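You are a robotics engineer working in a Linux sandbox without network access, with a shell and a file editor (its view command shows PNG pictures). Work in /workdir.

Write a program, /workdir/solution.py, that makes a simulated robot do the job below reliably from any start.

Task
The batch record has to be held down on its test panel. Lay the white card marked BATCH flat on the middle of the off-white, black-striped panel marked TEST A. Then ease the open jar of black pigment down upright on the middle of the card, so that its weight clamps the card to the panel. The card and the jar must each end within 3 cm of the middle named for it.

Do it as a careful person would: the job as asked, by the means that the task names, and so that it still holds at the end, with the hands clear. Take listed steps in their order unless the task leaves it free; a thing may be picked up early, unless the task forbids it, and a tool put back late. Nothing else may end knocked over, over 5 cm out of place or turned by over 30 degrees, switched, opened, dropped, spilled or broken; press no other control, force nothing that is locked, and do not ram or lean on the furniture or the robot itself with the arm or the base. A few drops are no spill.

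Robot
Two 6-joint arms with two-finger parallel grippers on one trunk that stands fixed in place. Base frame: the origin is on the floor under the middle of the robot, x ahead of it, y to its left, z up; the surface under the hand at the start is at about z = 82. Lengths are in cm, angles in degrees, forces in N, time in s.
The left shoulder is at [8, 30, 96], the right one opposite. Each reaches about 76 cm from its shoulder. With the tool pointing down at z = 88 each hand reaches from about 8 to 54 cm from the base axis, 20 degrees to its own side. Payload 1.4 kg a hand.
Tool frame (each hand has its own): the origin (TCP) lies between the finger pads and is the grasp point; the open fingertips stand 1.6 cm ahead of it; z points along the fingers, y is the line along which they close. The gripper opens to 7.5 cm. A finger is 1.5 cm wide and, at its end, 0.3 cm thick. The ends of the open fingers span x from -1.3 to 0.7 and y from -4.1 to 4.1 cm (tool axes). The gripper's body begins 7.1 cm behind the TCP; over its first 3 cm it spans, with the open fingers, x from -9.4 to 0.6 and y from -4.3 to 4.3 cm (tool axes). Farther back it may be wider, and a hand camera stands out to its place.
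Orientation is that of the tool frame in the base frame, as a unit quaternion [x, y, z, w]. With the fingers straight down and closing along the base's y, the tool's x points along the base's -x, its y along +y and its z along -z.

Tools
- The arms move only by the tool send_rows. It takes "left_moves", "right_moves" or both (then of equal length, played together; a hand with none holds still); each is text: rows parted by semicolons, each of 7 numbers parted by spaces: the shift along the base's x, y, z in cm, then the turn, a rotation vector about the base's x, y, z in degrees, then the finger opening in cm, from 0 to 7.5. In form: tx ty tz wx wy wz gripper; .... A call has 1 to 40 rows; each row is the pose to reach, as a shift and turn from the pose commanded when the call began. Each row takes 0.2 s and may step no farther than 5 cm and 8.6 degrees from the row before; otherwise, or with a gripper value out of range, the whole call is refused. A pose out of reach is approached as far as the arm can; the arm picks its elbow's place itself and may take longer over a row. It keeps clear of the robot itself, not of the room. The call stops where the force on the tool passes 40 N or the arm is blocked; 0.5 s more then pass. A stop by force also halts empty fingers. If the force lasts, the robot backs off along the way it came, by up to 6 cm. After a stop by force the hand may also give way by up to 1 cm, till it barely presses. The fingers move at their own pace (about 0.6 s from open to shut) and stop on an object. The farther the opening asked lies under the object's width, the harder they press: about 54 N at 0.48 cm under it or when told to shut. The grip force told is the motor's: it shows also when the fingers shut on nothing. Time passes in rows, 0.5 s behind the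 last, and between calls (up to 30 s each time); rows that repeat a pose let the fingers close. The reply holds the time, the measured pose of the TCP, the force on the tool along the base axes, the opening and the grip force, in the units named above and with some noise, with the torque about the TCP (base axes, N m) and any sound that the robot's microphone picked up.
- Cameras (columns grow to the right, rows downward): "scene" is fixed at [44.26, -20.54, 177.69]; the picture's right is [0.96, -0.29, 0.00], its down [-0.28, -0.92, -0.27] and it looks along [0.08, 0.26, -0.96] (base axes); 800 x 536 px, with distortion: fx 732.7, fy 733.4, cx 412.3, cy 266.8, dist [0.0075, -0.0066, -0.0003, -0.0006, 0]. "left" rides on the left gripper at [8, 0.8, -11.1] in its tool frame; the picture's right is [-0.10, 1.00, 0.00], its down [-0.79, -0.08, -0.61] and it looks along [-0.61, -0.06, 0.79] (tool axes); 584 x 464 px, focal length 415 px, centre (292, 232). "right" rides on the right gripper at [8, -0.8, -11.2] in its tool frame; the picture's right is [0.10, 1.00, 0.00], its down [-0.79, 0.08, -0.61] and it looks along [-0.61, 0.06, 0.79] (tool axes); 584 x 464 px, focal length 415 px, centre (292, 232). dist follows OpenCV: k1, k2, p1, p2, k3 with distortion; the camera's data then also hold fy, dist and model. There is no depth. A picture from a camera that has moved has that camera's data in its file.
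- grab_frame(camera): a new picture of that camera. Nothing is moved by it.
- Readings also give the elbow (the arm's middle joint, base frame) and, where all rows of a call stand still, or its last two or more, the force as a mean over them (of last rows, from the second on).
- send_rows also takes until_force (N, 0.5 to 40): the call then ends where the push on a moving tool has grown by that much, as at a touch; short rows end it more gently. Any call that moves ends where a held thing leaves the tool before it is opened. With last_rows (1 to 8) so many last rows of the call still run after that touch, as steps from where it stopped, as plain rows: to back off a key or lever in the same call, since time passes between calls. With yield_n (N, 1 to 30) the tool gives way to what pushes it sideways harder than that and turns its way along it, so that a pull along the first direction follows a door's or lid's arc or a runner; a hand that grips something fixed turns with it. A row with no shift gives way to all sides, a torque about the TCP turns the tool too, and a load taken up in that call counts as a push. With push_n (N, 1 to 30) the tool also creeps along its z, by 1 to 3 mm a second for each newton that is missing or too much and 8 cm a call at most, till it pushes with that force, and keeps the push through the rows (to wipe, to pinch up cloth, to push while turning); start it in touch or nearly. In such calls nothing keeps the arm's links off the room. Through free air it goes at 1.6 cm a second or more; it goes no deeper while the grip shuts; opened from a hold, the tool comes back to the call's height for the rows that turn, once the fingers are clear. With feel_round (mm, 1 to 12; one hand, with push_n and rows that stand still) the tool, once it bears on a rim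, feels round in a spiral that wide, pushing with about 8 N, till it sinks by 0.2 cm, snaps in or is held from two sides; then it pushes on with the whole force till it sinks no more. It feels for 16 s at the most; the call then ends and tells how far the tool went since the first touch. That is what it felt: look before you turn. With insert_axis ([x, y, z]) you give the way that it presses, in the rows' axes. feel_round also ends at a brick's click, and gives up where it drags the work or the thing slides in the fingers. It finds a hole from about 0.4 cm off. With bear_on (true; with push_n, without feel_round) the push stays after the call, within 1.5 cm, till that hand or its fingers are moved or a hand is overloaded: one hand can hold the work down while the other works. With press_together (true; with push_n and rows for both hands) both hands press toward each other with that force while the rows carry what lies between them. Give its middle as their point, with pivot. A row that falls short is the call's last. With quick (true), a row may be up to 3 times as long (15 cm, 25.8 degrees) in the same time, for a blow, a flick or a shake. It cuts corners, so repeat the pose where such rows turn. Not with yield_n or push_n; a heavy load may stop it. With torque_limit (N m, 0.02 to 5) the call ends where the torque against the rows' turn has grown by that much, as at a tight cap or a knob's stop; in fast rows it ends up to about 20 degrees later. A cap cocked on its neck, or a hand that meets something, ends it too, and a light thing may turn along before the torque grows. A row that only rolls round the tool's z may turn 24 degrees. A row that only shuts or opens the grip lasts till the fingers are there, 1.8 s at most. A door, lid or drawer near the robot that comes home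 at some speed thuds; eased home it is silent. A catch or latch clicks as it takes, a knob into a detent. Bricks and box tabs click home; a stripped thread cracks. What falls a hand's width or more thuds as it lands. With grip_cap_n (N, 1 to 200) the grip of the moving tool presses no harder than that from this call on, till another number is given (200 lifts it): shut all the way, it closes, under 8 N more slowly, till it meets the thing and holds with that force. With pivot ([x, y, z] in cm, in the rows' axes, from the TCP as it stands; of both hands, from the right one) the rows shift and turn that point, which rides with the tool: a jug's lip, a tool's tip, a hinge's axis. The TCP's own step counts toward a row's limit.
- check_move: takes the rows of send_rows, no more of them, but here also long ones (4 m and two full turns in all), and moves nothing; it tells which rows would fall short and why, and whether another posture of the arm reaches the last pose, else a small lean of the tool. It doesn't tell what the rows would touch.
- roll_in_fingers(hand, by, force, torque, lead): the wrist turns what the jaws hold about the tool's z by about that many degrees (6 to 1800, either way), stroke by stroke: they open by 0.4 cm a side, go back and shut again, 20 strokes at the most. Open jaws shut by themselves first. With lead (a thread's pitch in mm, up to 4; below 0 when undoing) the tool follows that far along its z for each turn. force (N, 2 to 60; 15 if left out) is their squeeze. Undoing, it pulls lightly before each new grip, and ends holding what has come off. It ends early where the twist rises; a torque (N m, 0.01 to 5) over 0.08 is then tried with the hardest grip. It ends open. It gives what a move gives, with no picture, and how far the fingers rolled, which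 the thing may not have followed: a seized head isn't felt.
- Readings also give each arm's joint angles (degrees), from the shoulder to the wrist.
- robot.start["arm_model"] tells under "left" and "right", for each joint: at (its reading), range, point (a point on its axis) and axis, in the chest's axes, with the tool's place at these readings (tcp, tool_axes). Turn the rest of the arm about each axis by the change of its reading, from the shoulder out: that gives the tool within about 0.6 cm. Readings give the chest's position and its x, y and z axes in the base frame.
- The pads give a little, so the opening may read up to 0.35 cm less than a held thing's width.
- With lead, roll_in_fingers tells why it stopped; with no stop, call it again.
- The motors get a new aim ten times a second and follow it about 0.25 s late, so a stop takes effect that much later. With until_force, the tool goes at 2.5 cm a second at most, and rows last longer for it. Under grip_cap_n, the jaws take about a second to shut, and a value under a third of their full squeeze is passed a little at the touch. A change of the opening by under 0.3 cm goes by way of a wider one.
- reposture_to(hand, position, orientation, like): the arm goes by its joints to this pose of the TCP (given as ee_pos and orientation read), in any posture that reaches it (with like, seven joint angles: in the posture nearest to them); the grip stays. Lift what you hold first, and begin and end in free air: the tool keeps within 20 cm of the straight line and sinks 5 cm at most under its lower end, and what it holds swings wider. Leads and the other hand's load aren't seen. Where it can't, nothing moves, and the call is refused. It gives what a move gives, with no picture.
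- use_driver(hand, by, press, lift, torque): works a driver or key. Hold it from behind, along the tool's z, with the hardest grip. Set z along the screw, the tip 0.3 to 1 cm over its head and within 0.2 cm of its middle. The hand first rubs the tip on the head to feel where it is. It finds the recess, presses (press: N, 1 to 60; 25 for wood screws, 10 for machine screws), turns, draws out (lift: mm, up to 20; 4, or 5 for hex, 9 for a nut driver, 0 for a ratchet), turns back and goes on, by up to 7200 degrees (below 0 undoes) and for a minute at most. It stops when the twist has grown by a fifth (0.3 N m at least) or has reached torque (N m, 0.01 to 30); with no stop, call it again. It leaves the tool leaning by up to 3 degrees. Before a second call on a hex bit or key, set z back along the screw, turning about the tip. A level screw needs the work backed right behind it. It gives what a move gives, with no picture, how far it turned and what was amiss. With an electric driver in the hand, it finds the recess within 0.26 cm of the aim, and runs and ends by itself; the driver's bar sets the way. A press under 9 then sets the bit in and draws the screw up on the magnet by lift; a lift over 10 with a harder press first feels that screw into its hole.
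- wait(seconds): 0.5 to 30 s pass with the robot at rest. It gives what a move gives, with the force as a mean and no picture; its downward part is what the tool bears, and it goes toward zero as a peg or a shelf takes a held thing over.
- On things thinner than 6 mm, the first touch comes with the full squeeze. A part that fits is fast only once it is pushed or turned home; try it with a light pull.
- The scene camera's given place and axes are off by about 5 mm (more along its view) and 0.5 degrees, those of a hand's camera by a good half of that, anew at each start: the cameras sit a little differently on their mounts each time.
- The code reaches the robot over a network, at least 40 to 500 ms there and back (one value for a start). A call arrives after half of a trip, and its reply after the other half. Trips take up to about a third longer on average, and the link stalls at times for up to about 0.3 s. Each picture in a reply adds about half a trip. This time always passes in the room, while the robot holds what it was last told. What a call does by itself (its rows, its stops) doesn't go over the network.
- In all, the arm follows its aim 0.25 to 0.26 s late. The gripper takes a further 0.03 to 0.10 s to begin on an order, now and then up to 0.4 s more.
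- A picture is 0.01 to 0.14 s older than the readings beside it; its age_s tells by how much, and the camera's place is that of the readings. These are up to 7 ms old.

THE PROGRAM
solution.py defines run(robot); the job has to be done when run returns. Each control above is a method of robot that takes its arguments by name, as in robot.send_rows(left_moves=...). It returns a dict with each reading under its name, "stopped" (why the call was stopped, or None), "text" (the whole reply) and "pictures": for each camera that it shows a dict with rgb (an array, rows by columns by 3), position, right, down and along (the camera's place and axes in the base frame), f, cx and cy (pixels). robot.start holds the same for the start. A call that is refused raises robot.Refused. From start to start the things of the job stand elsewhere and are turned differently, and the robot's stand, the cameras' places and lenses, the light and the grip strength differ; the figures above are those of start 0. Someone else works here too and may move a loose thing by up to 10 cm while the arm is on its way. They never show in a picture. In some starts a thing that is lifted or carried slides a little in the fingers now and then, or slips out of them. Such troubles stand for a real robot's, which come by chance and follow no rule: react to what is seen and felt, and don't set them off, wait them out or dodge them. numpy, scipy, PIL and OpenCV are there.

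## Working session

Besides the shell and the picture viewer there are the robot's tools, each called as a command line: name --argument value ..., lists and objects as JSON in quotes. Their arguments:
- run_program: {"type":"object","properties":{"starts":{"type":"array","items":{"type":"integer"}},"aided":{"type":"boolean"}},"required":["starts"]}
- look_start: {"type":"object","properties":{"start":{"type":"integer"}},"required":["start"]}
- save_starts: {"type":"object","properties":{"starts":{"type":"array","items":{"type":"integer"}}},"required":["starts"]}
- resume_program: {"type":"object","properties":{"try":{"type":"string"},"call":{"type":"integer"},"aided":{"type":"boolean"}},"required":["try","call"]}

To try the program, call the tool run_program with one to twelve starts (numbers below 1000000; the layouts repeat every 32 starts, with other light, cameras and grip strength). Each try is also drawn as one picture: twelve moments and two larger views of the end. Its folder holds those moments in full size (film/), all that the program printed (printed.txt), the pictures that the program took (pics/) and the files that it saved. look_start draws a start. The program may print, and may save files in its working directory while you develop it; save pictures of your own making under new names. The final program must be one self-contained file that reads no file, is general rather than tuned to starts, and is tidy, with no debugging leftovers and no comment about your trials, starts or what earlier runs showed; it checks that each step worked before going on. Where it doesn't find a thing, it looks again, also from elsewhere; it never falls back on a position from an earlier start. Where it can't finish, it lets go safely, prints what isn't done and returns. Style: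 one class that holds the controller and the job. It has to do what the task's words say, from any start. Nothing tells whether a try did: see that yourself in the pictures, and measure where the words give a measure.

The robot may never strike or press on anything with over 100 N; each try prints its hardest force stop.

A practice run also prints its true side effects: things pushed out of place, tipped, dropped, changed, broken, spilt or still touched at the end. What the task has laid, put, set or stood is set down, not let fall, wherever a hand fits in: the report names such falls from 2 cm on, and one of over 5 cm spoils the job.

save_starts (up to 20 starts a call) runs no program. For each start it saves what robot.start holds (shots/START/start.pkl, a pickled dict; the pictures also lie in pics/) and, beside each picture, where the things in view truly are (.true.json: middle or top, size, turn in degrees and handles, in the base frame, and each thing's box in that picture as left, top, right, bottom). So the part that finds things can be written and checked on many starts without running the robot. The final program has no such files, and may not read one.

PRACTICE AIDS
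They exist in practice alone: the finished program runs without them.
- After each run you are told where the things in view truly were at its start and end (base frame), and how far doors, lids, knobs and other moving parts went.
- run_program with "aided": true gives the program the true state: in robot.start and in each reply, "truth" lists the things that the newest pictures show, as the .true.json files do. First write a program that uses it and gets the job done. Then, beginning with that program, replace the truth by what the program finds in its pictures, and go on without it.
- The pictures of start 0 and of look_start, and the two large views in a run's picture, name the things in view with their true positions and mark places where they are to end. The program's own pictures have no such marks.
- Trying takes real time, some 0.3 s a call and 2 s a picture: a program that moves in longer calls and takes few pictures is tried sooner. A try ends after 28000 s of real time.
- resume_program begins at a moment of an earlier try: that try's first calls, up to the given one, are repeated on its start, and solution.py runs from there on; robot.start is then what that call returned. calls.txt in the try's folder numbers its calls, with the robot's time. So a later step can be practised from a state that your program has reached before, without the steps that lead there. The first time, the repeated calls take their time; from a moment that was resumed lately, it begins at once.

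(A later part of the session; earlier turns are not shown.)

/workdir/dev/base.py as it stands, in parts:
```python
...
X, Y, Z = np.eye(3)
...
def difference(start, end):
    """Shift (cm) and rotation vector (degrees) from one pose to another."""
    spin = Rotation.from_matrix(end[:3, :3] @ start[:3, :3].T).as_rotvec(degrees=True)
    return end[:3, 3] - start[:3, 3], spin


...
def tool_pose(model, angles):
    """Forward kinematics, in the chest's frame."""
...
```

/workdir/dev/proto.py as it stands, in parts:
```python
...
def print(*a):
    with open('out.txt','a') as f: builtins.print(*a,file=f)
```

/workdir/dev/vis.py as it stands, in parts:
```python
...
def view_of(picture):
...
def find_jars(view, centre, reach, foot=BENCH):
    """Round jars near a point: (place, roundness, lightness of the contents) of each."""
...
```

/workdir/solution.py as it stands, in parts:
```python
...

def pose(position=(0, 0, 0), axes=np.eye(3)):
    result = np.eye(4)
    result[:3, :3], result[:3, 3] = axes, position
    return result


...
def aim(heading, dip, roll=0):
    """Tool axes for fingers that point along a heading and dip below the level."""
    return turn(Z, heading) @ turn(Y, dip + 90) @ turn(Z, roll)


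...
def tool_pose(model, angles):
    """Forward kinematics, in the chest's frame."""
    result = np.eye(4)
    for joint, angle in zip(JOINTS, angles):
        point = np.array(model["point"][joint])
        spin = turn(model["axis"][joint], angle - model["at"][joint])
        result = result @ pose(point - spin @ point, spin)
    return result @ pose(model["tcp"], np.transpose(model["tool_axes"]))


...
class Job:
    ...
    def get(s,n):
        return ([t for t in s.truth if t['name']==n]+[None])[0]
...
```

```bash
cd /workdir; cat > dev/t5.py <<'E'
import sys; sys.path.insert(0,'dev')
from vis import *; import pickle,json
np.set_printoptions(precision=2,suppress=True,linewidth=200,sign=' ',floatmode='fixed')
D=pickle.load(open('dev/cal.pkl','rb')); m=pickle.load(open('shots/0/start.pkl','rb'))['arm_model']['right']
def jac(q):
    T=tool_pose(m,q); return np.column_stack([np.concatenate(difference(T,tool_pose(m,q+e))) for e in np.eye(6)]+list(np.eye(6)))
for s,E in D.items():
    E=[e for e in E if e[4]>50]
    Js=np.array([jac(e[0]) for e in E]); Y=np.array([np.r_[e[2],e[3]] for e in E]); sg=np.array([.2]*3+[.4]*3); pr=np.array([.5,.5,.5,1,1,1.5,.8,.8,.3,.4,.4,.4])
    def fit(i): return np.linalg.lstsq(np.vstack([*(Js[i]/sg[:,None]),np.diag(1/pr)]),np.r_[(Y[i]/sg).ravel(),np.zeros(12)],rcond=None)[0]
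    x=fit(np.arange(len(E))); print(s,x,'res',(Y-Js@x).std(0))
    print('   const',np.sqrt(np.mean([(Y-y)**2 for y in Y],(0,1))),'joint',np.sqrt(np.mean([(Y-Js@fit([i]))**2 for i in range(len(E))],(0,1))))
for s in range(22):
    v=view_of(pickle.load(open(f'shots/{s}/start.pkl','rb'))['pictures']['scene'])
    t=json.load(open(f'shots/{s}/pics/000_scene.true.json'))['things']; T=np.array([o['centre'][:2] for o in t if o['name']=='pigment jar'])
    J=find_jars(v,(55,-5),40); P=np.array([j[0][:2] for j in J])
    k=np.linalg.norm(P[None]-T[:,None],axis=2).argmin(1); off=np.median(P[k]-T,0)
    b=J[k[0]]; fp=[j for j in J if j[0][0]<T[0][0]-3]
    print(s,P[k[0]]-T[0]-off,'round %.2f'%b[1],b[2].astype(int),b[3].astype(int),'others min round %.2f'%min(J[i][1] for i in k[1:]),'err %.1f'%np.abs(P[k]-T-off).max(),'darkest',min((J[i][2] for i in k[1:]),key=max).astype(int),'fp %.2f'%max([0]+[j[1] for j in fp]))
E
python3 dev/t5.py
```

```text
6 [-0.83  0.44  0.51 -0.01 -1.99  0.97  0.17 -0.56  0.01 -0.14 -0.46 -0.27] res [ 0.10  0.23  0.14  0.25  0.13  0.17]
   const [ 0.19  0.31  0.47  0.87  0.51  0.72] joint [ 0.20  0.32  0.28  0.64  0.44  0.33]
18 [-0.47 -0.12  0.32 -1.56 -1.68  0.67 -1.39 -0.60 -0.23  0.12  0.01 -0.24] res [ 0.16  0.14  0.11  0.25  0.29  0.19]
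   const [ 0.34  0.28  0.35  0.57  0.84  0.79] joint [ 0.31  0.23  0.20  0.56  0.58  0.33]
21 [ 0.20  0.60 -0.06 -0.26  0.68  2.51  0.58 -0.98  0.06 -0.42 -0.10  0.10] res [ 0.14  0.21  0.25  0.18  0.18  0.11]
   const [ 0.34  0.40  0.35  0.81  1.27  0.47] joint [ 0.36  0.36  0.31  0.32  0.51  0.23]
13 [ 0.26  0.72  0.05  0.45 -0.41 -0.45  0.56 -1.15  0.12 -0.42 -0.22  0.00] res [ 0.13  0.15  0.22  0.18  0.13  0.14]
   const [ 0.22  0.18  0.43  0.92  0.35  0.21] joint [ 0.31  0.23  0.38  0.42  0.23  0.24]
0 [ 0.03  0.02] round 0.78 [ 15  16  18] [ 73  72  75] others min round 0.79 err 0.2 darkest [ 43  18  15] fp 0.32
1 [-0.40  0.15] round 0.67 [ 16  17  19] [ 102  106  108] others min round 0.63 err 0.5 darkest [ 43  18  13] fp 0.27
2 [ 0.00  0.05] round 0.81 [ 24  22  23] [ 94  89  88] others min round 0.75 err 0.1 darkest [ 51  21  16] fp 0.29
3 [-0.07  0.00] round 0.75 [ 21  17  19] [ 106   95   95] others min round 0.71 err 0.3 darkest [ 54  20  15] fp 0.34
4 [-0.01  0.04] round 0.71 [ 16  15  18] [ 95  93  97] others min round 0.67 err 0.1 darkest [ 42  16  13] fp 0.31
5 [-0.29  0.19] round 0.74 [ 15  15  17] [ 101   96   98] others min round 0.69 err 0.3 darkest [ 42  15  12] fp 0.31
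6 [-0.54  0.31] round 0.60 [ 14  12  12] [ 103   96   93] others min round 0.59 err 0.5 darkest [ 29   9   6] fp 0.31
7 [-0.10  0.00] round 0.78 [ 25  22  22] [ 104   98   97] others min round 0.73 err 0.3 darkest [ 54  22  15] fp 0.34
8 [-0.22  0.00] round 0.72 [ 23  23  24] [ 123  121  121] others min round 0.66 err 0.2 darkest [ 61  27  21] fp 0.33
9 [-0.22  0.00] round 0.69 [ 22  20  20] [ 101   97   94] others min round 0.63 err 0.3 darkest [ 47  17  11] fp 0.37
10 [-0.17  0.12] round 0.72 [ 17  17  17] [ 104  102   97] others min round 0.67 err 0.3 darkest [ 44  17  11] fp 0.32
11 [-0.21 -0.03] round 0.73 [ 15  15  17] [ 99  96  96] others min round 0.69 err 0.2 darkest [ 43  17  12] fp 0.30
12 [ 0.00 -0.15] round 0.85 [ 20  20  23] [ 75  75  82] others min round 0.31 err 0.7 darkest [ 56  23   7] fp 0.28
13 [-0.15 -0.08] round 0.76 [ 12  11  13] [ 92  91  95] others min round 0.69 err 0.2 darkest [ 35  13   9] fp 0.36
14 [ 0.05 -0.08] round 0.84 [ 19  19  22] [ 80  79  85] others min round 0.78 err 5.5 darkest [ 54  25  22] fp 0.30
15 [-0.34  0.03] round 0.65 [ 16  15  16] [ 102   96   96] others min round 0.72 err 0.3 darkest [ 44  16  12] fp 0.32
16 [ 0.00 -0.12] round 0.84 [ 11  10   9] [ 78  75  71] others min round 0.74 err 0.1 darkest [ 46  18  12] fp 0.30
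17 [ 0.00 -0.18] round 0.78 [ 19  20  24] [ 80  82  92] others min round 0.30 err 4.3 darkest [ 51  24  22] fp 0.29
18 [-0.10  0.00] round 0.72 [ 20  18  18] [ 105   94   90] others min round 0.65 err 0.2 darkest [ 50  19  13] fp 0.30
19 [ 0.03 -0.08] round 0.83 [ 24  22  23] [ 94  88  89] others min round 0.70 err 4.7 darkest [ 64  29  23] fp 0.34
20 [-0.35  0.18] round 0.71 [ 18  19  24] [ 107  110  120] others min round 0.66 err 0.3 darkest [ 50  22  19] fp 0.35
21 [-0.35  0.10] round 0.68 [ 8  8  9] [ 90  89  93] others min round 0.65 err 0.3 darkest [ 28   9   7] fp 0.32
```

```bash
cd /workdir; cat > dev/part1.py <<'E'
"""Lay the BATCH card on the TEST A panel, then stand the jar of black pigment on the card.

All places are kept in the base frame as the scene camera sees it. The arms' readings are tied to that
frame by matching the bench's grain between a hand camera and the scene camera.
"""
from functools import lru_cache
from itertools import product

import cv2
import numpy as np
from scipy.spatial.transform import Rotation

X, Y, Z = np.eye(3)
HANDS = {"left": 1, "right": -1}
JOINTS = [0, 1, 3, 4, 5, 6]

# Sizes in cm.
BENCH = 82.0
CARD = np.array([12.7, 7.6, 0.2])
PANEL = np.array([10.0, 14.0, 0.6])
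CARTON = np.array([7.5, 5.5, 11.5])
JAR_RADIUS, JAR_HEIGHT = 2.75, 4.7

# Strokes of the printed letters, each in a box of 10 by 10.
GLYPHS = {
    "A": [[(0, 0), (5, 10), (10, 0)], [(2, 3), (8, 3)]],
    "B": [[(0, 5), (7, 5), (10, 4), (10, 1), (7, 0), (0, 0), (0, 10), (7, 10), (9, 9), (9, 6), (7, 5)]],
    "C": [[(10, 8), (7, 10), (3, 10), (0, 7), (0, 3), (3, 0), (7, 0), (10, 2)]],
    "E": [[(10, 10), (0, 10), (0, 0), (10, 0)], [(0, 5), (9, 5)]],
    "H": [[(0, 0), (0, 10)], [(10, 0), (10, 10)], [(0, 5), (10, 5)]],
    "S": [[(10, 8), (7, 10), (3, 10), (0, 8), (2, 6), (8, 4), (10, 2), (7, 0), (3, 0), (0, 2)]],
    "T": [[(0, 10), (10, 10)], [(5, 10), (5, 0)]],
}


# Geometry. Poses are 4 x 4 matrices; a flat thing's pose lies in the middle of its top face.

def unit(vectors):
    return vectors / (np.linalg.norm(vectors, axis=-1, keepdims=True) + 1e-12)


def turn(axis, degrees):
    return cv2.Rodrigues(np.radians(degrees) * np.asarray(axis, float))[0]


def pose(position, axes=np.eye(3)):
    result = np.eye(4)
    result[:3, :3], result[:3, 3] = axes, position
    return result


def place(frame):
    return frame[:3, 3].copy()


def shifted(frame, by):
    return pose(place(frame) + by, frame[:3, :3])


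def apply(frame, points):
    return np.asarray(points) @ frame[:3, :3].T + frame[:3, 3]


def apart(one, other):
    """Level distance between two poses."""
    return np.linalg.norm(one[:2, 3] - other[:2, 3])


def bearing(vector):
    return np.degrees(np.arctan2(vector[1], vector[0]))


def aim(heading, dip, roll=0):
    """Tool axes for fingers that point along a heading and dip below the level."""
    return turn(Z, heading) @ turn(Y, dip + 90) @ turn(Z, roll)


def difference(start, end):
    """Shift (cm) and rotation vector (degrees) from one pose to another, as six numbers."""
    spin = Rotation.from_matrix(end[:3, :3] @ start[:3, :3].T).as_rotvec(degrees=True)
    return np.concatenate([place(end) - place(start), spin])


def changed(frame, change):
    return pose(place(frame) + change[:3], turn(change[3:], 1) @ frame[:3, :3])


def line(start, end, step=3.0, swing=7.0):
    """Evenly spaced poses from just after the start to the end."""
    change = difference(start, end)
    count = int(max(np.linalg.norm(change[:3]) / step, np.linalg.norm(change[3:]) / swing)) + 1
    return [changed(start, change * (k + 1) / count) for k in range(count)]


def wedge(back, front):
    """Points through the solid between two rectangles, each given as (x0, x1, y0, y1, z)."""
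    return np.array([(x, y, z) for x0, x1, y0, y1, z in np.linspace(back, front, 5)
                     for x in np.linspace(x0, x1, 5) for y in np.linspace(y0, y1, 3)])


def slab(size):
    sides = (-size[0] / 2, size[0] / 2, -size[1] / 2, size[1] / 2)
    return wedge((*sides, -size[2]), (*sides, 0))


def slab_distance(frame, size, points):
    beyond = abs(apply(np.linalg.inv(frame), points) + Z * size[2] / 2) - size / 2
    return np.linalg.norm(np.maximum(beyond, 0), axis=-1) + np.minimum(beyond.max(-1), 0)


def jar_points():
    return np.array([turn(Z, angle) @ (JAR_RADIUS, 0, z) for angle in range(0, 360, 30) for z in (0, JAR_HEIGHT)])


@lru_cache(maxsize=None)
def hand_parts(gap):
    """The two fingers, their rail, the wrist and the camera on its stalk, in the tool frame."""
    finger = wedge((-8, 0.7, gap / 2, gap / 2 + 2.6, -6.5), (-0.7, 0.7, gap / 2, gap / 2 + 0.3, 1.6))
    return [finger, finger * (1, -1, 1),
            wedge((-9.4, 0.7, -4.6, 4.6, -9.3), (-9.4, 0.7, -4.4, 4.4, -7)),
            wedge((-9.5, -1, -3.5, 3.5, -24), (-9.5, -1, -3.5, 3.5, -9.3)),
            wedge((-1, 10.3, -2, 2, -13.3), (-1, 9.3, -2, 2, -11.4))]


# Kinematics, in the chest's frame.

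def posture(model, angles):
    """The tool's pose and a point of each joint, for six joint angles."""
    frame, points = np.eye(4), []
    for joint, angle in zip(JOINTS, angles):
        point = np.array(model["point"][joint])
        spin = turn(model["axis"][joint], angle - model["at"][joint])
        frame = frame @ pose(point - spin @ point, spin)
        points.append(apply(frame, point))
    return frame @ pose(model["tcp"], np.transpose(model["tool_axes"])), np.array(points)


def joint_angles(model, poses):
    """Joint angles for many tool poses, and how many degrees each keeps from the arm's limits."""
    point, axis, at, limits = (np.array(model[key])[JOINTS] for key in ("point", "axis", "at", "range"))
    rest = pose(model["tcp"], np.transpose(model["tool_axes"]))
    poses = np.concatenate([[rest], poses])
    centre = point[5] + axis[5] * (axis[5] @ (point[4] - point[5]))
    wrist = poses[:, :3] @ np.linalg.solve(rest, np.append(centre, 1)) - point[0]
    fingers, ahead = poses[:, :3, 2], unit(wrist * (1, 1, 0))
    side = np.cross(Z, ahead)
    hinge = unit(np.cross(side, fingers))
    # Three joints turn in one upright plane, whose points are written as complex numbers.
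    plane = ahead + 1j * Z
    flat = (np.vstack([point[1:4], centre]) - point[0]) @ plane[0]
    upper, lower, link = np.diff(flat)
    slope = np.angle((fingers * plane).sum(1))
    span = (wrist * plane).sum(1) - link * np.exp(1j * (slope - slope[0])) - flat[0]
    cosine = (abs(span) ** 2 + abs(upper) ** 2 - abs(lower) ** 2) / (2 * abs(span) * abs(upper))
    elbow = abs(upper) * np.exp(1j * (np.angle(span) + np.arccos(np.clip(cosine, -1, 1))))
    raw = np.degrees(np.column_stack([
        np.arctan2(ahead[:, 1], ahead[:, 0]), -np.angle(elbow), np.angle(elbow / (span - elbow)),
        np.angle(span - elbow) - slope, -np.arcsin(np.clip((fingers * side).sum(1), -1, 1)),
        np.arctan2(-(hinge * poses[:, :3, 1]).sum(1), (hinge * poses[:, :3, 0]).sum(1))]))
    signs = np.sign((axis * [Z, side[0], side[0], side[0], hinge[0], fingers[0]]).sum(1))
    middle = limits.mean(1)
    angles = (at + signs * (raw - raw[0]) - middle + 180) % 360 - 180 + middle
    room = np.minimum(angles - limits[:, 0], limits[:, 1] - angles).min(1)
    room = np.minimum(room, 8 * (abs(upper) + abs(lower) - abs(span)))
    return angles[1:], room[1:]


# Vision. A view is a picture with its camera; its "open" mask tells which pixels nothing hides.

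def view_of(picture):
    axes = np.column_stack([picture["right"], picture["down"], picture["along"]])
    lens = np.array([[picture["f"], 0, picture["cx"] - 0.5],
                     [0, picture.get("fy", picture["f"]), picture["cy"] - 0.5], [0, 0, 1]])
    rgb = np.asarray(picture["rgb"], np.float32)
    return {"pose": pose(picture["position"], Rotation.from_matrix(axes).as_matrix()), "lens": lens,
            "dist": np.asarray(picture.get("dist", np.zeros(5)), float),
            "rgb": rgb, "grey": rgb.mean(2), "open": np.ones(rgb.shape[:2], np.float32)}


def project(view, points):
    local = apply(np.linalg.inv(view["pose"]), points)
    x, y = (np.clip(local[..., k] / np.maximum(local[..., 2], 1e-3), -1.5, 1.5) for k in (0, 1))
    k1, k2, p1, p2, k3 = view["dist"]
    r = x * x + y * y
    gain = 1 + r * (k1 + r * (k2 + r * k3)) + 2 * (p1 * y + p2 * x)
    return np.stack([x * gain + p2 * r, y * gain + p1 * r], -1) * view["lens"].diagonal()[:2] + view["lens"][:2, 2]


def hiding(view, solids):
    """The view without what these convex solids hide."""
    mask = view["open"].copy()
    for points in solids:
        cv2.fillConvexPoly(mask, cv2.convexHull(np.round(project(view, points)).astype(np.int32)), 0)
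    return {**view, "open": mask}


def sample(image, pixels):
    return cv2.remap(image, pixels.astype(np.float32), None, cv2.INTER_LINEAR)


def in_sight(view, points):
    return sample(view["open"], project(view, points)) > 0.99


def blur(image, sigma):
    return cv2.GaussianBlur(image, (0, 0), sigma)


def softened(view, point, step):
    """The grey picture, blurred to suit samples that lie a step apart near this point."""
    return blur(view["grey"], 0.8 * step * view["lens"][0, 0] / np.linalg.norm(place(view["pose"]) - point))


def grid(half_x, half_y, step):
    x, y = np.meshgrid(*(np.arange(-round(half / step), round(half / step) + 1) * step for half in (half_x, half_y)))
    return np.stack([x, y, np.zeros_like(x)], -1)


def peaks(score, count, spacing):
    score = score.copy()
    for _ in range(count):
        lowest, value, _, (column, row) = cv2.minMaxLoc(score)
        yield value, row, column
        cv2.circle(score, (column, row), int(spacing), lowest, -1)


@lru_cache(maxsize=None)
def artwork(name, step):
    """Points on the face of the card or of a panel, and how light it is at each."""
    size = PANEL if name.startswith("TEST") else CARD
    border = -0.4 if name == "BATCH" else 0.8
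    points = grid(size[0] / 2 + border, size[1] / 2 + border, step)
    canvas = np.full((1001, 1001), 0.4, np.float32)

    def dots(corners):
        return [np.round(np.array(corners) * 50 + 500).astype(np.int32)]

    def band(half, low, high, shade):
        cv2.fillPoly(canvas, dots([(-half, low), (half, low), (half, high), (-half, high)]), shade)

    def write(word, edges, low, high, stroke):
        for letter, (left, right) in zip(word, edges):
            for part in GLYPHS[letter]:
                corners = np.array(part) / 10 * (right - left, high - low) + (left, low)
                cv2.polylines(canvas, dots(corners), False, 0.15, stroke)

    band(size[0] / 2, -size[1] / 2, size[1] / 2, 1.0)
    if name == "BATCH":
        write(name, [(-2.7, -1.92), (-1.55, -0.68), (-0.5, 0.28), (0.58, 1.45), (1.88, 2.66)], 1.65, 2.62, 11)
        for y in np.linspace(-2.47, 0.88, 5):
            band(5.6, y - 0.02, y + 0.02, 0.55)
    elif size is PANEL:
        last = (-0.85, -0.13) if name.endswith("A") else (-0.75, -0.2)
        write("TEST" + name[-1], [(-4.14, -3.48), (-3.25, -2.7), (-2.5, -1.92), (-1.75, -1.1), last], -6.25, -5.42, 5)
        band(4.38, 1.3, 2.42, 0.1)
    return points, sample(blur(canvas, 50 * step), points[..., :2] * 50 + 500)


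def mismatch(shades, wanted, points, weight):
    """Residual of two patterns, whatever the light's level and slope."""
    weight = weight.reshape(-1, 1)
    light = np.column_stack([np.ones(weight.size), points[..., :2].reshape(-1, 2)]) * weight
    both = np.column_stack([shades.ravel(), wanted.ravel()]) * weight
    both = both - light @ np.linalg.solve(light.T @ light + 1e-6 * np.eye(3), light.T @ both)
    return unit(both[:, 0]) - unit(both[:, 1])


def likeness(residual):
    return 1 - residual @ residual / 2


def fit_sheet(view, name, guess, freedom=3):
    """A sheet's likeness and refined pose. Freedom 3 keeps its plane, 4 frees its height, 6 its tilt too."""
    def moved(change):
        x, y, yaw, z, roll, pitch = np.pad(change, (0, 6 - freedom))
        return guess @ pose([x, y, z], turn([roll, pitch, yaw], 10))

    def residual(change):
        return mismatch(sample(grey, project(view, apply(moved(change), points))), wanted, points, weight)

    for step in (0.3, 0.15):
        points, wanted = artwork(name, step)
        grey, weight = softened(view, place(guess), step), in_sight(view, apply(guess, points))
        if weight[wanted < 0.8].mean() < 0.45:
            return 0.0, guess
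        total = np.zeros(freedom)
        for _ in range(15):
            slopes = np.array([residual(total + d) - residual(total - d) for d in 0.05 * np.eye(freedom)]) * 10
            update = np.linalg.solve(slopes @ slopes.T + 1e-4 * np.eye(freedom), -slopes @ residual(total))
            total += update / max(1, abs(update).max())
            if abs(update).max() < 0.01:
                break
        score, guess = likeness(residual(total)), moved(total)
    return score, guess


def search_sheet(view, name, plane, reach, freedom=3):
    """The best few fits of a sheet that lies about in a pose's plane, within reach of it."""
    step, found = 0.3, []
    wanted = artwork(name, step)[1]
    field = grid(reach + 9, reach + 9, step)
    flat = sample(softened(view, place(plane), step), project(view, apply(plane, field)))
    for yaw in range(0, 360, 9):
        turned = cv2.warpAffine(flat, cv2.getRotationMatrix2D((len(flat) // 2,) * 2, yaw, 1), flat.shape)
        score = cv2.matchTemplate(turned, wanted, cv2.TM_CCOEFF_NORMED)
        score *= cv2.matchTemplate(turned, wanted, cv2.TM_CCOEFF) > 30 * wanted.var() * wanted.size
        for value, row, column in peaks(score, 3, 4 / step):
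            spot = field[row + wanted.shape[0] // 2, column + wanted.shape[1] // 2]
            found.append((value, plane @ pose(turn(Z, yaw) @ spot, turn(Z, yaw))))
    kept = [plane]
    for _, frame in sorted(found, key=lambda item: -item[0]):
        if len(kept) < 7 and all(np.linalg.norm(apply(frame, 4 * Y) - apply(other, 4 * Y)) > 2.5 for other in kept[1:]):
            kept.append(frame)
    return sorted((fit_sheet(view, name, frame, freedom) for frame in kept), key=lambda item: -item[0])


def letter_lead(view, panel):
    """How much more a panel's last letter looks like an A than like a B."""
    points, wanted = artwork("TEST A", 0.08)
    shades = sample(view["grey"], project(view, apply(panel, points)))
    text = abs(points[..., 1] + 5.83) < 0.7
    word, letter = text & (abs(points[..., 0] + 2.7) < 1.7), text & (abs(points[..., 0] + 0.35) < 0.65)
    shades = max((np.roll(shades, by, (0, 1)) for by in product(range(-3, 4), repeat=2)),
                 key=lambda rolled: likeness(mismatch(rolled, wanted, points, word)))
    a, b = (unit(shades[letter] - shades[letter].mean()) @ unit(face[letter] - face[letter].mean())
            for face in (wanted, artwork("TEST B", 0.08)[1]))
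    return a - b


def search_jars(view, plane, reach):
    """The upright jars on a pose's plane, within reach of it: for each, its foot's pose and whether it holds black."""
    step, height = 0.125, 3.1
    points = apply(plane, grid(reach, reach, step))
    rgb = sample(view["rgb"], project(view, points + height * Z))
    flat = np.sqrt(blur(rgb, 1.0))
    slope = cv2.Sobel(flat, cv2.CV_32F, 1, 0) + 1j * cv2.Sobel(flat, cv2.CV_32F, 0, 1)
    # Doubled angles make edges count alike from dark to light and from light to dark.
    edges = (slope ** 2).sum(2) / ((abs(slope) ** 2).sum(2) + 3)
    offset = grid(2.8, 2.8, step) @ [1, 1j, 0]
    ring, disc = (abs(offset) > 1.7) & (abs(offset) < 2.8), abs(offset) < 1.1
    kernel = ring * np.exp(2j * np.angle(offset)) / ring.sum()
    roundness = cv2.filter2D(edges.real, -1, kernel.real) + cv2.filter2D(edges.imag, -1, kernel.imag)
    contents, glass = cv2.filter2D(rgb, -1, disc / disc.sum()), cv2.filter2D(rgb, -1, ring / ring.sum())
    jars = []
    for value, row, column in peaks(roundness * in_sight(view, points + height * Z), 60, 4.3 / step):
        inner, outer = contents[row, column], glass[row, column]
        if value > 0.42:
            black = inner.max() < 0.5 * outer.mean() and np.ptp(inner) < 0.3 * inner.max() + 2
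            jars.append((pose(points[row, column]), black))
    return jars


def grain(view, points, step):
    """The bench's pattern at a grid of points, whatever the light's level, and where it is well in sight."""
    flat = np.log(blur(sample(view["grey"], project(view, points)), 0.15 / step) + 15)
    steep = unit(points - place(view["pose"]))[..., 2] < -0.3
    return flat - blur(flat, 1.0 / step), in_sight(view, points) & steep


def match_grain(view, scene, reach):
    """Places on the bench in the scene picture, and the pixels of a hand's view that show the same grain."""
    step, half = 0.125, 18
    eye, along = place(view["pose"]), view["pose"][:3, 2]
    centre = eye + along * min((eye[2] - BENCH) / max(-along[2], 0.6), 40)
    points = grid(32, 32, step) + [centre[0], centre[1], BENCH]
    (near, near_open), (far, far_open) = grain(view, points, step), grain(scene, points, step)
    usable = cv2.erode((near_open & far_open).astype(np.uint8), np.ones((2 * half + 1,) * 2))
    edge, places, pixels = half + reach, [], []
    for row, column in product(range(edge, len(near) - edge, half), repeat=2):
        if not usable[row, column]:
            continue
        score = cv2.matchTemplate(far[row - edge:row + edge + 1, column - edge:column + edge + 1],
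                                  near[row - half:row + half + 1, column - half:column + half + 1],
                                  cv2.TM_CCOEFF_NORMED)
        _, best, _, (u, v) = cv2.minMaxLoc(score)
        if best > 0.55 and min(u, v) > 0 and max(u, v) < 2 * reach:
            du, dv = ((c - a) / (4 * b - 2 * (a + c) + 1e-6)
                      for a, b, c in (score[v, u - 1:u + 2], score[v - 1:v + 2, u]))
            places.append(points[row, column] + step * np.array([u + du - reach, v + dv - reach, 0]))
            pixels.append(project(view, points[row, column]))
    return np.array(places), np.array(pixels)


def register(view, scene):
    """A hand camera's true pose, from the bench's grain, or None where too little of it matches."""
    for reach, needed in ((48, 7), (12, 12), (5, 25)):
        places, pixels = match_grain(view, scene, reach)
        if len(places) < needed:
            return None
        agree = cv2.findHomography(pixels, places[:, :2], cv2.RANSAC, 0.1 + reach * 0.006)[1].ravel() > 0
        if agree.sum() < needed:
            return None
        inverse = np.linalg.inv(view["pose"])
        _, spin, shift = cv2.solvePnP(places[agree], pixels[agree], view["lens"], view["dist"],
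                                      cv2.Rodrigues(inverse[:3, :3].copy())[0], inverse[:3, 3:].copy(), True)
        view = {**view, "pose": np.linalg.inv(pose(shift.ravel(), cv2.Rodrigues(spin)[0]))}
    return view["pose"]


E
cat > dev/part2.py <<'E'
class BatchJob:
    """The controller and the job. A step that goes wrong raises RuntimeError, and the job looks afresh."""

    def __init__(self, robot):
        self.robot = robot
        self.now = robot.start
        self.models = robot.start["arm_model"]
        self.chest = pose(robot.start["chest position"], np.transpose(robot.start["chest axes"]))
        self.scene = view_of(robot.start["pictures"]["scene"])
        self.mount = {hand: np.linalg.inv(self.reading(hand)) @ view_of(robot.start["pictures"][hand])["pose"]
                      for hand in HANDS}
        self.commanded = {hand: self.reading(hand) for hand in HANDS}
        self.gap = dict.fromkeys(HANDS, 7.5)
        self.sightings = {hand: [] for hand in HANDS}
        self.offsets = {hand: np.zeros(12) for hand in HANDS}
        self.holder = self.held = self.grip = None
        self.card = self.panel = self.jar = self.carton = None
        self.other_jars = np.empty((0, 3))

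    # Where the hands are.

    def reading(self, hand):
        return pose(self.now[f"{hand}_ee_pos"], Rotation.from_quat(self.now[f"{hand}_orientation"]).as_matrix())

    def solve(self, hand, poses):
        return joint_angles(self.models[hand], np.linalg.inv(self.chest) @ np.array(poses))

    def room(self, hand, *poses):
        return self.solve(hand, poses)[1].min()

    def tool_at(self, hand, angles):
        return self.chest @ posture(self.models[hand], angles)[0]

    def facing(self, hand, frame):
        """The heading from a hand's shoulder to a pose."""
        return bearing(place(frame) - apply(self.chest, self.models[hand]["point"][0]))

    def error_slopes(self, hand, tool):
        """How a tool's true pose follows from six joint offsets and six offsets of the whole frame."""
        angles = self.solve(hand, [tool])[0][0]
        here = self.tool_at(hand, angles)
        return np.column_stack([difference(here, self.tool_at(hand, angles + d)) for d in np.eye(6)] + [np.eye(6)])

    def error(self, hand, tool):
        return self.error_slopes(hand, tool) @ self.offsets[hand]

    def tool(self, hand):
        return changed(self.reading(hand), self.error(hand, self.reading(hand)))

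    def calibrate(self, hand, camera):
        """Fit a hand's offsets to all true poses found for its camera; the newest counts most."""
        reading = self.reading(hand)
        seen = difference(reading, camera @ np.linalg.inv(self.mount[hand]))
        noise = np.repeat([0.3, 0.5], 3)
        self.sightings[hand].append(np.column_stack([self.error_slopes(hand, reading), seen]) / noise[:, None])
        spread = np.array([0.6, 0.6, 0.6, 1.5, 1.5, 2, 0.8, 0.8, 0.3, 0.4, 0.4, 0.4])
        rows = np.vstack([*self.sightings[hand], 2 * self.sightings[hand][-1], np.eye(12, 13) / spread[:, None]])
        self.offsets[hand] = np.linalg.lstsq(rows[:, :12], rows[:, 12], rcond=None)[0]

    # What is in the way.

    def load(self, hand):
        """What a hand holds, as a list of no or one solid in the tool frame."""
        if hand != self.holder:
            return []
        return [apply(self.grip, slab(CARD) if self.held == "card" else jar_points())]

    def arm_solids(self, hand, tool):
        joints = apply(self.chest, posture(self.models[hand], self.solve(hand, [tool])[0][0])[1])
        cube = 4.0 * np.array(list(product((-1, 1), repeat=3)))
        links = [np.vstack([one + cube, other + cube]) for one, other in zip(joints[1:4], joints[2:5])]
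        return links + [apply(tool, part) for part in hand_parts(self.gap[hand]) + self.load(hand)]

    def clearance(self, tool, parts, with_jar=True):
        """The least distance of these parts of a hand from the bench and the things on it."""
        points = apply(tool, np.vstack(parts))
        least = points[:, 2].min() - BENCH
        for frame, size in ((self.panel, PANEL), (self.carton, CARTON)):
            if frame is not None:
                least = min(least, slab_distance(frame, size, points).min())
        jars = self.other_jars
        if with_jar and self.jar is not None and self.held != "jar":
            jars = np.vstack([jars, place(self.jar)])
        offset = points[:, None] - jars
        beyond = np.maximum(np.hypot(offset[..., 0], offset[..., 1]) - JAR_RADIUS, offset[..., 2] - JAR_HEIGHT)
        return beyond.min(initial=least)

    def free_space(self, hand, tool):
        """The clearance of a hand as it is now, with its load, counting the card too."""
        parts = hand_parts(self.gap[hand]) + self.load(hand)
        least = self.clearance(tool, parts)
        if self.card is not None and self.held != "card":
            least = min(least, slab_distance(self.card, CARD, apply(tool, np.vstack(parts))).min())
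        return least

    # Moving.

    def send(self, hand, targets, gaps):
        """Command poses in terms of the readings, one row each, and check how the call went."""
        for first in range(0, len(targets), 40):
            batch = list(zip(targets, gaps))[first:first + 40]
            rows = [[*difference(self.commanded[hand], target), gap] for target, gap in batch]
            text = "; ".join(" ".join(f"{value:.3f}" for value in row) for row in rows)
            self.now = self.robot.send_rows(**{f"{hand}_moves": text})
            self.commanded[hand], self.gap[hand] = batch[-1]
            lag = difference(self.commanded[hand], self.reading(hand))
            trouble = self.now["stopped"]
            if not trouble and (np.linalg.norm(lag[:3]) > 4 or np.linalg.norm(lag[3:]) > 12):
                trouble = "it fell short of its aim"
            if trouble:
                self.commanded[hand] = self.reading(hand)
            if hand == self.holder and not self.holds(hand, self.held):
                trouble = f"the {self.held} has left the fingers"
                self.holder = self.held = None
            if trouble:
                raise RuntimeError(f"the {hand} hand stopped: {trouble}")

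    def follow(self, hand, path):
        targets = [self.commanded[hand]]
        for tool in path:
            targets += line(targets[-1], changed(tool, -self.error(hand, tool)), 4.5, 8)
        targets = targets[1:] + targets[-1:]
        self.send(hand, targets, [self.gap[hand]] * len(targets))

    def go(self, hand, goal, step=1.5):
        self.follow(hand, line(self.tool(hand), goal, step, 4))

    def nudge(self, hand, by):
        """Shift the commanded pose, keeping whatever lead it has on the soft joints."""
        targets = line(self.commanded[hand], shifted(self.commanded[hand], by), 0.6)
        self.send(hand, targets, [self.gap[hand]] * len(targets))

    def settle(self, hand, goal, tolerance=0.25):
        """Take up the lag that the joints' friction leaves."""
        for _ in range(3):
            miss = place(goal) - place(self.tool(hand))
            if np.linalg.norm(miss) < tolerance:
                return
            self.nudge(hand, np.clip(miss, -1, 1))
        if np.linalg.norm(place(goal) - place(self.tool(hand))) > 0.9:
            raise RuntimeError(f"the {hand} hand does not get to its place")

    def touch_down(self, hand, expected):
        """Go on down in small steps till the tool stops sinking, which it should at about this height."""
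        stalled = 0
        while self.tool(hand)[2, 3] > expected - 1.5:
            before = self.tool(hand)[2, 3]
            self.nudge(hand, -0.35 * Z)
            height = self.tool(hand)[2, 3]
            stalled = stalled + 1 if before - height < 0.12 else 0
            if stalled >= (1 if height < expected + 0.4 else 3):
                return
        raise RuntimeError(f"the {hand} hand felt nothing under it")

    def set_gap(self, hand, gap, rows=1):
        if gap != self.gap[hand]:
            gaps = [*np.linspace(self.now[f"{hand}_finger_gap"], gap, rows + 1)[1:].clip(0, 7.5), gap, gap]
            self.send(hand, [self.commanded[hand]] * len(gaps), gaps)

    def holds(self, hand, thing):
        low, high = (0.03, 0.6) if thing == "card" else (3.8, 5.9)
        return low < self.now[f"{hand}_finger_gap"] < high

    def arc(self, hand, start, end):
        """Poses along which all joints turn evenly."""
        first, last = self.solve(hand, [start, end])[0]
        count = int(np.linalg.norm((last - first) * [1.5, 1.5, 1, 1, 1, 1]) / 6) + 2
        return [self.tool_at(hand, angles) for angles in np.linspace(first, last, count)[1:]]

    def route(self, hand, goal):
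        """A clear path to a pose, or None. A held jar stays upright and goes round things before over them."""
        start = self.tool(hand)
        detours = [[]]
        if hand == self.holder:
            middle = changed(start, difference(start, goal) / 2)
            detours += [[shifted(middle, turn(Z, heading) @ X * far)]
                        for far in (5, 10, 15) for heading in range(0, 360, 45)]
        for rise, back in product((4, 8, 14, 20), (0, 5, 10)):
            up, over = (shifted(end, rise * Z - turn(Z, self.facing(hand, end)) @ X * back) for end in (start, goal))
            detours += [[up], [over], [up, over]]
        ends = [(place(end), self.free_space(hand, end)) for end in (start, goal)]

        def clear(tool):
            needed = min(space - 0.3 + 0.2 * np.linalg.norm(place(tool) - end) for end, space in ends)
            return self.free_space(hand, tool) > min(needed, 2.2)

        for detour in detours:
            if detour and self.room(hand, *detour) < 3:
                continue
            stops, path = [start, *detour, goal], []
            for one, other in zip(stops, stops[1:]):
                path += line(one, other, 2, 4) if self.held == "jar" else self.arc(hand, one, other)
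            if self.room(hand, *path) > min(1, self.room(hand, start) - 1) and all(map(clear, path)):
                return path
        return None

    def travel(self, hand, goals):
        """Go to the first of these poses that is in reach and has a clear way to it."""
        for goal in goals:
            if self.room(hand, goal) > 4 and self.free_space(hand, goal) > 1.2:
                path = self.route(hand, goal)
                if path:
                    self.follow(hand, path)
                    return goal
        raise RuntimeError(f"the {hand} hand has no clear way")

    def park(self, hand):
        """Swing an arm out to its side, clear of the work and of the scene camera's view."""
        side = HANDS[hand]
        goal = pose([28, 55 * side, BENCH + 22], aim(48 * side, 70))
        if apart(self.tool(hand), goal) > 5:
            if self.tool(hand)[2, 3] < BENCH + 10:
                self.travel(hand, [shifted(self.tool(hand), 9 * Z - back * X) for back in (0, 3, 6, -3, 10)] + [goal])
            self.travel(hand, [goal])

    # Looking.

    def look(self, camera):
        view = view_of(self.robot.grab_frame(camera=camera)["pictures"][camera])
        if camera == "scene":
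            return hiding(view, [solid for hand in HANDS for solid in self.arm_solids(hand, self.tool(hand))])
        parts = hand_parts(round(self.now[f"{camera}_finger_gap"], 1))[:3] + self.load(camera)
        view = hiding(view, [apply(self.reading(camera), part) for part in parts])
        true_pose = register({**view, "pose": self.tool(camera) @ self.mount[camera]}, self.scene)
        if true_pose is not None and apart(true_pose, view["pose"]) < 5:
            self.calibrate(camera, true_pose)
        return {**view, "pose": self.tool(camera) @ self.mount[camera]}

    def look_at(self, hand, thing, heading, dip, roll, distance=24):
        """Look at a thing with a hand camera, past the fingers, with the tool about at these angles."""
        sight = unit(np.array([-0.33 * np.sign(roll), -0.2, 1]))
        goals = []
        for farther, steeper, aside in product((0, 5, 10), (0, 10, -10, 20, 30), (0, 15, -15, 30, -30)):
            axes = aim(heading + aside, dip + steeper, roll)
            goals.append(pose(place(thing) - axes @ apply(self.mount[hand], sight * (distance + farther)), axes))
        self.travel(hand, goals)
        return self.look(hand)

    def look_past(self, hand, near, points):
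        """Look at points with the scene camera, with the hand as close to a pose as leaves them in sight."""
        whole = {**self.scene, "open": np.ones_like(self.scene["open"])}
        spots = [near] + [shifted(near, turn(Z, heading) @ X * far)
                          for far in range(3, 25, 3) for heading in range(0, 360, 30)]
        spots.sort(key=lambda spot, here=self.tool(hand): apart(spot, near) + 0.2 * apart(spot, here))
        self.travel(hand, (spot for spot in spots
                           if in_sight(hiding(whole, self.arm_solids(hand, spot)), points).mean() > 0.98))
        return self.look("scene")

    def covers(self, *names):
        """The solids of those named things whose place is known."""
        things = {"jar": (self.jar, jar_points()), "card": (self.card, slab(CARD)),
                  "carton": (self.carton, slab(CARTON)), "panel": (self.panel, slab(PANEL))}
        return [apply(*things[name]) for name in names if things[name][0] is not None and name != self.held]

    def level_under(self, frame, *sheets):
        """The height of the bench at a place, with those of the sheets that lie flat there."""
        level = BENCH
        for sheet, size in sheets:
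            if sheet is not None and sheet[2, 3] < BENCH + 2:
                level += size[2] * all(abs(apply(np.linalg.inv(sheet), place(frame))[:2]) < size[:2] / 2)
        return level

    def find_jar(self, view, near, reach):
        jars = search_jars(view, pose([*near[:2, 3], BENCH]), reach)
        black = [jar for jar, is_black in jars if is_black]
        if not black:
            return False
        others = np.reshape([place(jar) for jar, _ in jars if jar is not black[0]], (-1, 3))
        unseen = [old for old in self.other_jars if np.linalg.norm(others - old, axis=1).min(initial=9) > 4]
        self.other_jars = np.vstack([others, *unseen])
        sight = place(view["pose"]) - place(black[0])
        rise = self.level_under(black[0], (self.panel, PANEL), (self.card, CARD)) - BENCH
        self.jar = shifted(black[0], sight * rise / sight[2])
        return True

    def find_card(self, view, near, reach):
        view = hiding(view, self.covers("jar"))
        score, card = search_sheet(view, "BATCH", near, reach, 4)[0]
        if score < 0.75:
            return False
        if card[2, 3] < BENCH + 6:
            sight = place(view["pose"]) - place(card)
            rise = self.level_under(card, (self.panel, PANEL)) + CARD[2] - card[2, 3]
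            card = fit_sheet(view, "BATCH", shifted(card, sight * rise / sight[2]))[1]
        else:
            self.carton = shifted(card, -CARD[2] * Z)
        self.card = card
        return True

    def find_panel(self, view, near, reach):
        view = hiding(view, self.covers("jar", "card", "carton"))
        panels = [panel for score, panel in search_sheet(view, "TEST A", near, reach) if score > 0.85]
        if self.panel is None:
            leads = [letter_lead(view, panel) for panel in panels]
            panels = [panel for panel, lead in zip(panels, leads) if lead >= max(0.13, *leads)]
        else:
            panels = [panel for panel in panels if apart(panel, self.panel) < 16]
        if panels:
            self.panel = panels[0]
        return bool(panels)

    def unchanged(self, view, before, thing):
        """Whether the card and what lies round it look as in an earlier scene picture, but for the jar."""
        points = grid(9, 9, 0.3) + place(thing)
        new, old = (sample(softened(each, place(thing), 0.3), project(each, points)) for each in (view, before))
        return likeness(mismatch(new, old, points, in_sight(hiding(view, self.covers("jar")), points))) > 0.85

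    def views(self):
        """The scene camera's view, twice, then the hand cameras' from over the bench."""
        yield self.scene
        yield self.look("scene")
        for hand, side in HANDS.items():
            for x, y in ((45, 40), (62, 25), (45, 15), (58, 0)):
                spot = pose([x, y * side, BENCH])
                yield self.look_at(hand, spot, self.facing(hand, spot), 80, 0, 42)
            self.park(hand)

    def survey(self):
        """With both arms out of the way, find the jar, the card and the panel."""
        for hand in HANDS:
            self.park(hand)
        before, self.scene = self.scene, self.look("scene")
        missing = {"jar": (self.find_jar, 0), "card": (self.find_card, 6), "panel": (self.find_panel, PANEL[2])}
        for view in self.views():
            for name, (find, height) in list(missing.items()):
                if find(view, pose([55, 0, BENCH + height]), 50):
                    del missing[name]
                elif name == "card" and view is self.scene and self.card is not None and "jar" not in missing:
                    if apart(self.jar, self.card) < 6 and self.unchanged(view, before, self.card):
                        del missing[name]
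            if not missing:
                self.scene = hiding(self.scene, self.covers("card", "carton", "panel"))
                return
        raise RuntimeError("cannot find the " + " or the ".join(missing))

    # The card.

    def pinches(self):
        """Level tool poses that pinch the card where it overhangs, each with the room the fingers have."""
        for (a, b), roll, heading in product(product((-1, 1), repeat=2), (90, -90), range(0, 91, 15)):
            way = turn(Z, heading) @ X * (-a, -b, 0)
            tip = (CARD / 2 - (1.35, 2.7, 0)) * (a, b, -1)
            tool = self.card @ pose(tip - 1.6 * way, aim(bearing(way), 0, roll))
            space = self.clearance(tool, hand_parts(3.5))
            if space > 0.5:
                yield tool, space

    def laying(self, grip, heading, dip, last_dip):
        """Tool poses that rest the held card's far side on the panel, let its near side down, and draw away."""
        side = np.sign(grip[1, 2])
        axes, steep = aim(heading, dip, 90 * side), aim(heading, last_dip, 90 * side)
        card = apply(pose((0, 0, 0), axes) @ grip, np.array(list(product((-1, 1), (-1, 1), (-2,)))) * CARD / 2)
        rest = pose(place(self.panel) - [*card.mean(0)[:2], card[:, 2].min() - 0.15], axes)
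        back, tip = turn(Z, heading) @ -X, np.array([0, -1.8 * side, 1.6])
        spot = [*(apply(rest, tip) + back)[:2], self.panel[2, 3] + 0.7]
        low = pose(spot - steep @ tip, steep)
        return rest, low, shifted(low, 4 * back)

    def layings(self, hand, grip):
        """The ways in reach to lay a card so held, with their merit: it is best lengthwise on the panel."""
        level = aim(0, 0, 90 * np.sign(grip[1, 2]))
        square = bearing(self.panel[:3, 1]) - bearing(level @ grip[:3, 0])
        choices = list(product(range(0, 360, 10), ((17, 42), (22, 42), (28, 45), (20, 30))))
        ways = [self.laying(grip, square + skew, *dips) for skew, dips in choices]
        rooms = self.solve(hand, np.concatenate(ways))[1].reshape(len(ways), -1).min(1)
        return [(min(room, 15) - 0.4 * abs((skew + 90) % 180 - 90) - 0.5 * dips[0] + 0.5 * dips[1], way)
                for (skew, dips), way, room in zip(choices, ways, rooms) if room > 6]

    def can_lay(self, way):
        parts = hand_parts(3.0)
        return (self.clearance(way[0], parts) > 0.8 and min(self.clearance(tool, parts) for tool in way) > 0.5
                and min(self.clearance(shifted(tool, 2 * Z), parts) for tool in way) > 2)

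    def plan_card(self, hands):
        plans = []
        for (pinch, space), hand in product(self.pinches(), hands):
            room = self.room(hand, pinch, pinch @ pose(-5 * Z), shifted(pinch, 3 * Z))
            if room > 6:
                plans += [(merit + min(room, 15) + 10 * min(space, 1), hand, pinch, way)
                          for merit, way in self.layings(hand, np.linalg.inv(pinch) @ self.card)]
        for _, hand, pinch, way in sorted(plans, key=lambda plan: -plan[0]):
            if self.can_lay(way):
                return hand, pinch
        raise RuntimeError("no hand can both pinch the card and lay it")

    def pick_card(self):
        hand, pinch = self.plan_card(HANDS)
        grip = np.linalg.inv(pinch) @ self.card
        self.set_gap(hand, 1.0)
        view = self.look_at(hand, self.card, bearing(pinch[:3, 2]), 30, 90 * np.sign(grip[1, 2]))
        if not self.find_card(view, self.card, 12):
            raise RuntimeError("the card is not where it was")
        pinch = self.card @ np.linalg.inv(grip)
        self.set_gap(hand, 3.5)
        self.settle(hand, self.travel(hand, [pinch @ pose(-back * Z) for back in (5, 7)]), 0.4)
        self.go(hand, pinch, 1.0)
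        self.settle(hand, pinch)
        self.take(hand, "card", self.card)
        self.go(hand, shifted(pinch, 3.5 * Z), 0.8)

    def take(self, hand, thing, frame):
        grip = np.linalg.inv(self.tool(hand)) @ frame
        self.set_gap(hand, 0.0, 4)
        if not self.holds(hand, thing):
            raise RuntimeError(f"the fingers missed the {thing}")
        self.holder, self.held, self.grip = hand, thing, shifted(grip, -grip[1, 3] * Y)

    def plan_laying(self, hand):
        here = self.tool(hand)
        ways = sorted(self.layings(hand, self.grip),
                      key=lambda item: 0.03 * np.linalg.norm(difference(here, item[1][0])[3:]) - item[0])
        for _, way in ways:
            if self.can_lay(way):
                return way
        raise RuntimeError("the card cannot be laid on the panel from here")

    def lay_card(self):
        hand = self.holder
        rest = self.plan_laying(hand)[0]
        view = self.look_at(hand, self.panel, bearing(rest[:3, 2]), 28, 90 * np.sign(self.grip[1, 2]))
        scene = self.look("scene")
        if not (self.find_panel(view, self.panel, 12) or self.find_panel(scene, self.panel, 12)):
            scene = self.look_past(hand, self.tool(hand), apply(self.panel, grid(10, 10, 1)))
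            if not self.find_panel(scene, self.panel, 16):
                raise RuntimeError("the panel is not where it was")
        score, card = search_sheet(self.look_at_load(scene), "BATCH", self.tool(hand) @ self.grip, 5)[0]
        if score > 0.75:
            self.grip = np.linalg.inv(self.tool(hand)) @ card
        rest, low, away = self.plan_laying(hand)
        self.travel(hand, [shifted(rest, rise * Z) for rise in (4, 3, 2)])
        self.go(hand, rest, 0.8)
        self.settle(hand, rest, 0.35)
        self.holder = self.held = None
        self.card = self.tool(hand) @ self.grip
        self.set_gap(hand, 3.0, 6)
        self.follow(hand, line(rest, low, 0.5, 3) + line(low, away, 0.6))

    def look_at_load(self, scene):
        solids = self.arm_solids(self.holder, self.tool(self.holder))[:-1]
        return hiding({**scene, "open": np.ones_like(scene["open"])}, solids)

    # The jar.

    def standing(self, hand, grip, spot):
        """The tool pose that best stands a jar so held on a spot, with its merit, or None."""
        tools = [pose(place(spot), turn(Z, yaw)) @ np.linalg.inv(grip) for yaw in range(-90, 91, 10)]
        best = None
        for yaw, tool in zip(range(-90, 91, 10), tools):
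            room = self.room(hand, tool, shifted(tool, 7 * Z - 2 * tool[:3, 2]))
            if room > 4:
                space = self.clearance(shifted(tool, 3 * Z), hand_parts(7.5), False)
                merit = min(room, 20) + 5 * min(space, 4) - 0.05 * abs(yaw)
                if self.clearance(tool, hand_parts(7.5), False) > 0.5 and (best is None or merit > best[0]):
                    best = merit, tool
        return best

    def plan_jar(self, spot):
        """The hand and the tool pose that best grip the jar between its neighbours to stand it on a spot."""
        choices = list(product(range(-90, 91, 6), range(27, 71, 4), (3.0, 3.7)))
        tools = [pose(place(self.jar) + height * Z - turn(Z, heading) @ X * 0.3, aim(heading, dip))
                 for heading, dip, height in choices]
        plans = []
        for hand in HANDS:
            for (_, dip, height), tool, room in zip(choices, tools, self.solve(hand, tools)[1]):
                if room > 4:
                    fingers, body = (self.clearance(tool, parts, False)
                                     for parts in (hand_parts(7.5)[:2], hand_parts(7.5)[2:]))
                    if fingers > -0.2 and body > 0.5:
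                        merit = min(room, 12) + 15 * min(fingers, 1.2) + 8 * min(body, 2.5) - 0.2 * abs(dip - 50)
                        plans.append((merit - 6 * height, hand, tool))
        for _, hand, tool in sorted(plans, key=lambda plan: -plan[0]):
            if self.standing(hand, np.linalg.inv(tool) @ self.jar, spot):
                return hand, tool
        raise RuntimeError("no hand can both grip the jar and stand it on the card")

    def pick_jar(self, spot):
        hand, tool = self.plan_jar(spot)
        heading = bearing(tool[:3, 2])
        back = turn(Z, heading) @ -X
        self.set_gap(hand, 7.5)
        self.look_at(hand, shifted(self.jar, 5 * back), heading, 70, 0, 30)
        planned = self.jar
        view = self.look_past(hand, shifted(tool, 6 * back + 5 * Z), apply(self.jar, grid(3, 3, 1) + 3 * Z))
        if not self.find_jar(view, self.jar, 16) or apart(self.jar, planned) > 1:
            raise RuntimeError("the jar is not where it was")
        tool = shifted(tool, place(self.jar) - place(planned))
        self.settle(hand, self.travel(hand, [shifted(tool, 5 * back + rise * Z) for rise in (2, 4, 6)]), 0.4)
        self.go(hand, tool, 0.8)
        self.settle(hand, tool)
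        self.take(hand, "jar", self.jar)
        lifted = shifted(tool, 1.5 * back + (BENCH + 3.6 - self.jar[2, 3]) * Z)
        self.go(hand, lifted, 0.8)
        self.settle(hand, lifted, 0.4)

    def stand_jar(self):
        hand = self.holder
        tool = self.standing(hand, self.grip, self.card)[1]
        view = self.look_past(hand, shifted(tool, 3 * Z), apply(self.card, grid(4, 1.5, 0.5) + 2 * Y))
        planned = self.card
        if not self.find_card(view, self.card, 12) or apart(self.card, planned) > 1:
            raise RuntimeError("the card is not where it was")
        tool = self.standing(hand, self.grip, self.card)[1]
        self.travel(hand, [shifted(tool, 3 * Z)])
        self.go(hand, shifted(tool, 0.6 * Z), 0.5)
        self.touch_down(hand, tool[2, 3])
        self.holder = self.held = None
        self.jar = pose(place(self.tool(hand) @ self.grip))
        self.set_gap(hand, 7.5, 4)
        self.go(hand, shifted(self.tool(hand), 7 * Z - 2 * tool[:3, 2]))

    # The job.

    def remaining(self, tolerance):
        """What is still to do, by the last look."""
        if self.card is None or self.panel is None or self.jar is None:
            return "card"
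        if self.card[2, 3] > BENCH + 2 or apart(self.card, self.panel) > tolerance:
            return "card"
        return "jar" if apart(self.jar, self.card) > tolerance else None

    def run(self):
        for _ in range(6):
            try:
                self.survey()
                step = self.remaining(2.2)
                if step == "card":
                    self.pick_card()
                    self.lay_card()
                elif step == "jar":
                    self.pick_jar(self.card)
                    self.stand_jar()
                else:
                    print(f"Done: the card lies {apart(self.card, self.panel):.1f} cm from the panel's middle, "
                          f"the jar {apart(self.jar, self.card):.1f} cm from the card's.")
                    return
            except RuntimeError as trouble:
                print(f"Setback: {trouble}.")
                if self.held:
                    return


def run(robot):
    BatchJob(robot).run()
E
cat > dev/hook.py <<'E'


# ---- development logging
import pickle, traceback, time
np.set_printoptions(precision=2, suppress=True, linewidth=200)
def _log(*a):
    with open('out.txt', 'a') as f: print(*a, file=f)
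def _p(T): return None if T is None else f"{place(T)}@{bearing(T[:3,0]):.0f}"
def _t(T): return f"{place(T)} h{bearing(T[:3,2]):.0f} d{-np.degrees(np.arcsin(T[2,2])):.0f} r{np.degrees(np.arctan2(T[2,1],-T[2,0])):.0f}"
def _wrap(name, fmt):
    f = getattr(BatchJob, name)
    def g(s, *a, **k):
        r = 'EXC'
        try:
            r = f(s, *a, **k); return r
        finally: _log(name, fmt(s, a, r))
    setattr(BatchJob, name, g)
def _who(): return '/'.join([f.name for f in traceback.extract_stack() if f.name not in ('g', '<lambda>', '_who', 'follow', 'run')][-3:])
_wrap('send', lambda s, a, r: f"{_who()} {s.now['time_s']} {a[0][0]} {_t(s.tool(a[0]))} lag{difference(s.commanded[a[0]], s.reading(a[0]))[:3]} gap {s.now[a[0]+'_finger_gap']} Fz {s.now[a[0]+'_wrist_force'][2]} {s.now['stopped'] or ''} { {k:v for k,v in s.now.items() if not k.startswith(('left','right','chest','t','pict','stopped'))} or ''}")
_wrap('calibrate', lambda s, a, r: f"{s.error(a[0], s.reading(a[0]))}")
_wrap('find_card', lambda s, a, r: f"{r} {_p(s.card)}")
_wrap('find_panel', lambda s, a, r: f"{r} {_p(s.panel)}")
_wrap('find_jar', lambda s, a, r: f"{r} {_p(s.jar)} {len(s.other_jars)}")
_ss = search_sheet
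def search_sheet(*a, **k):
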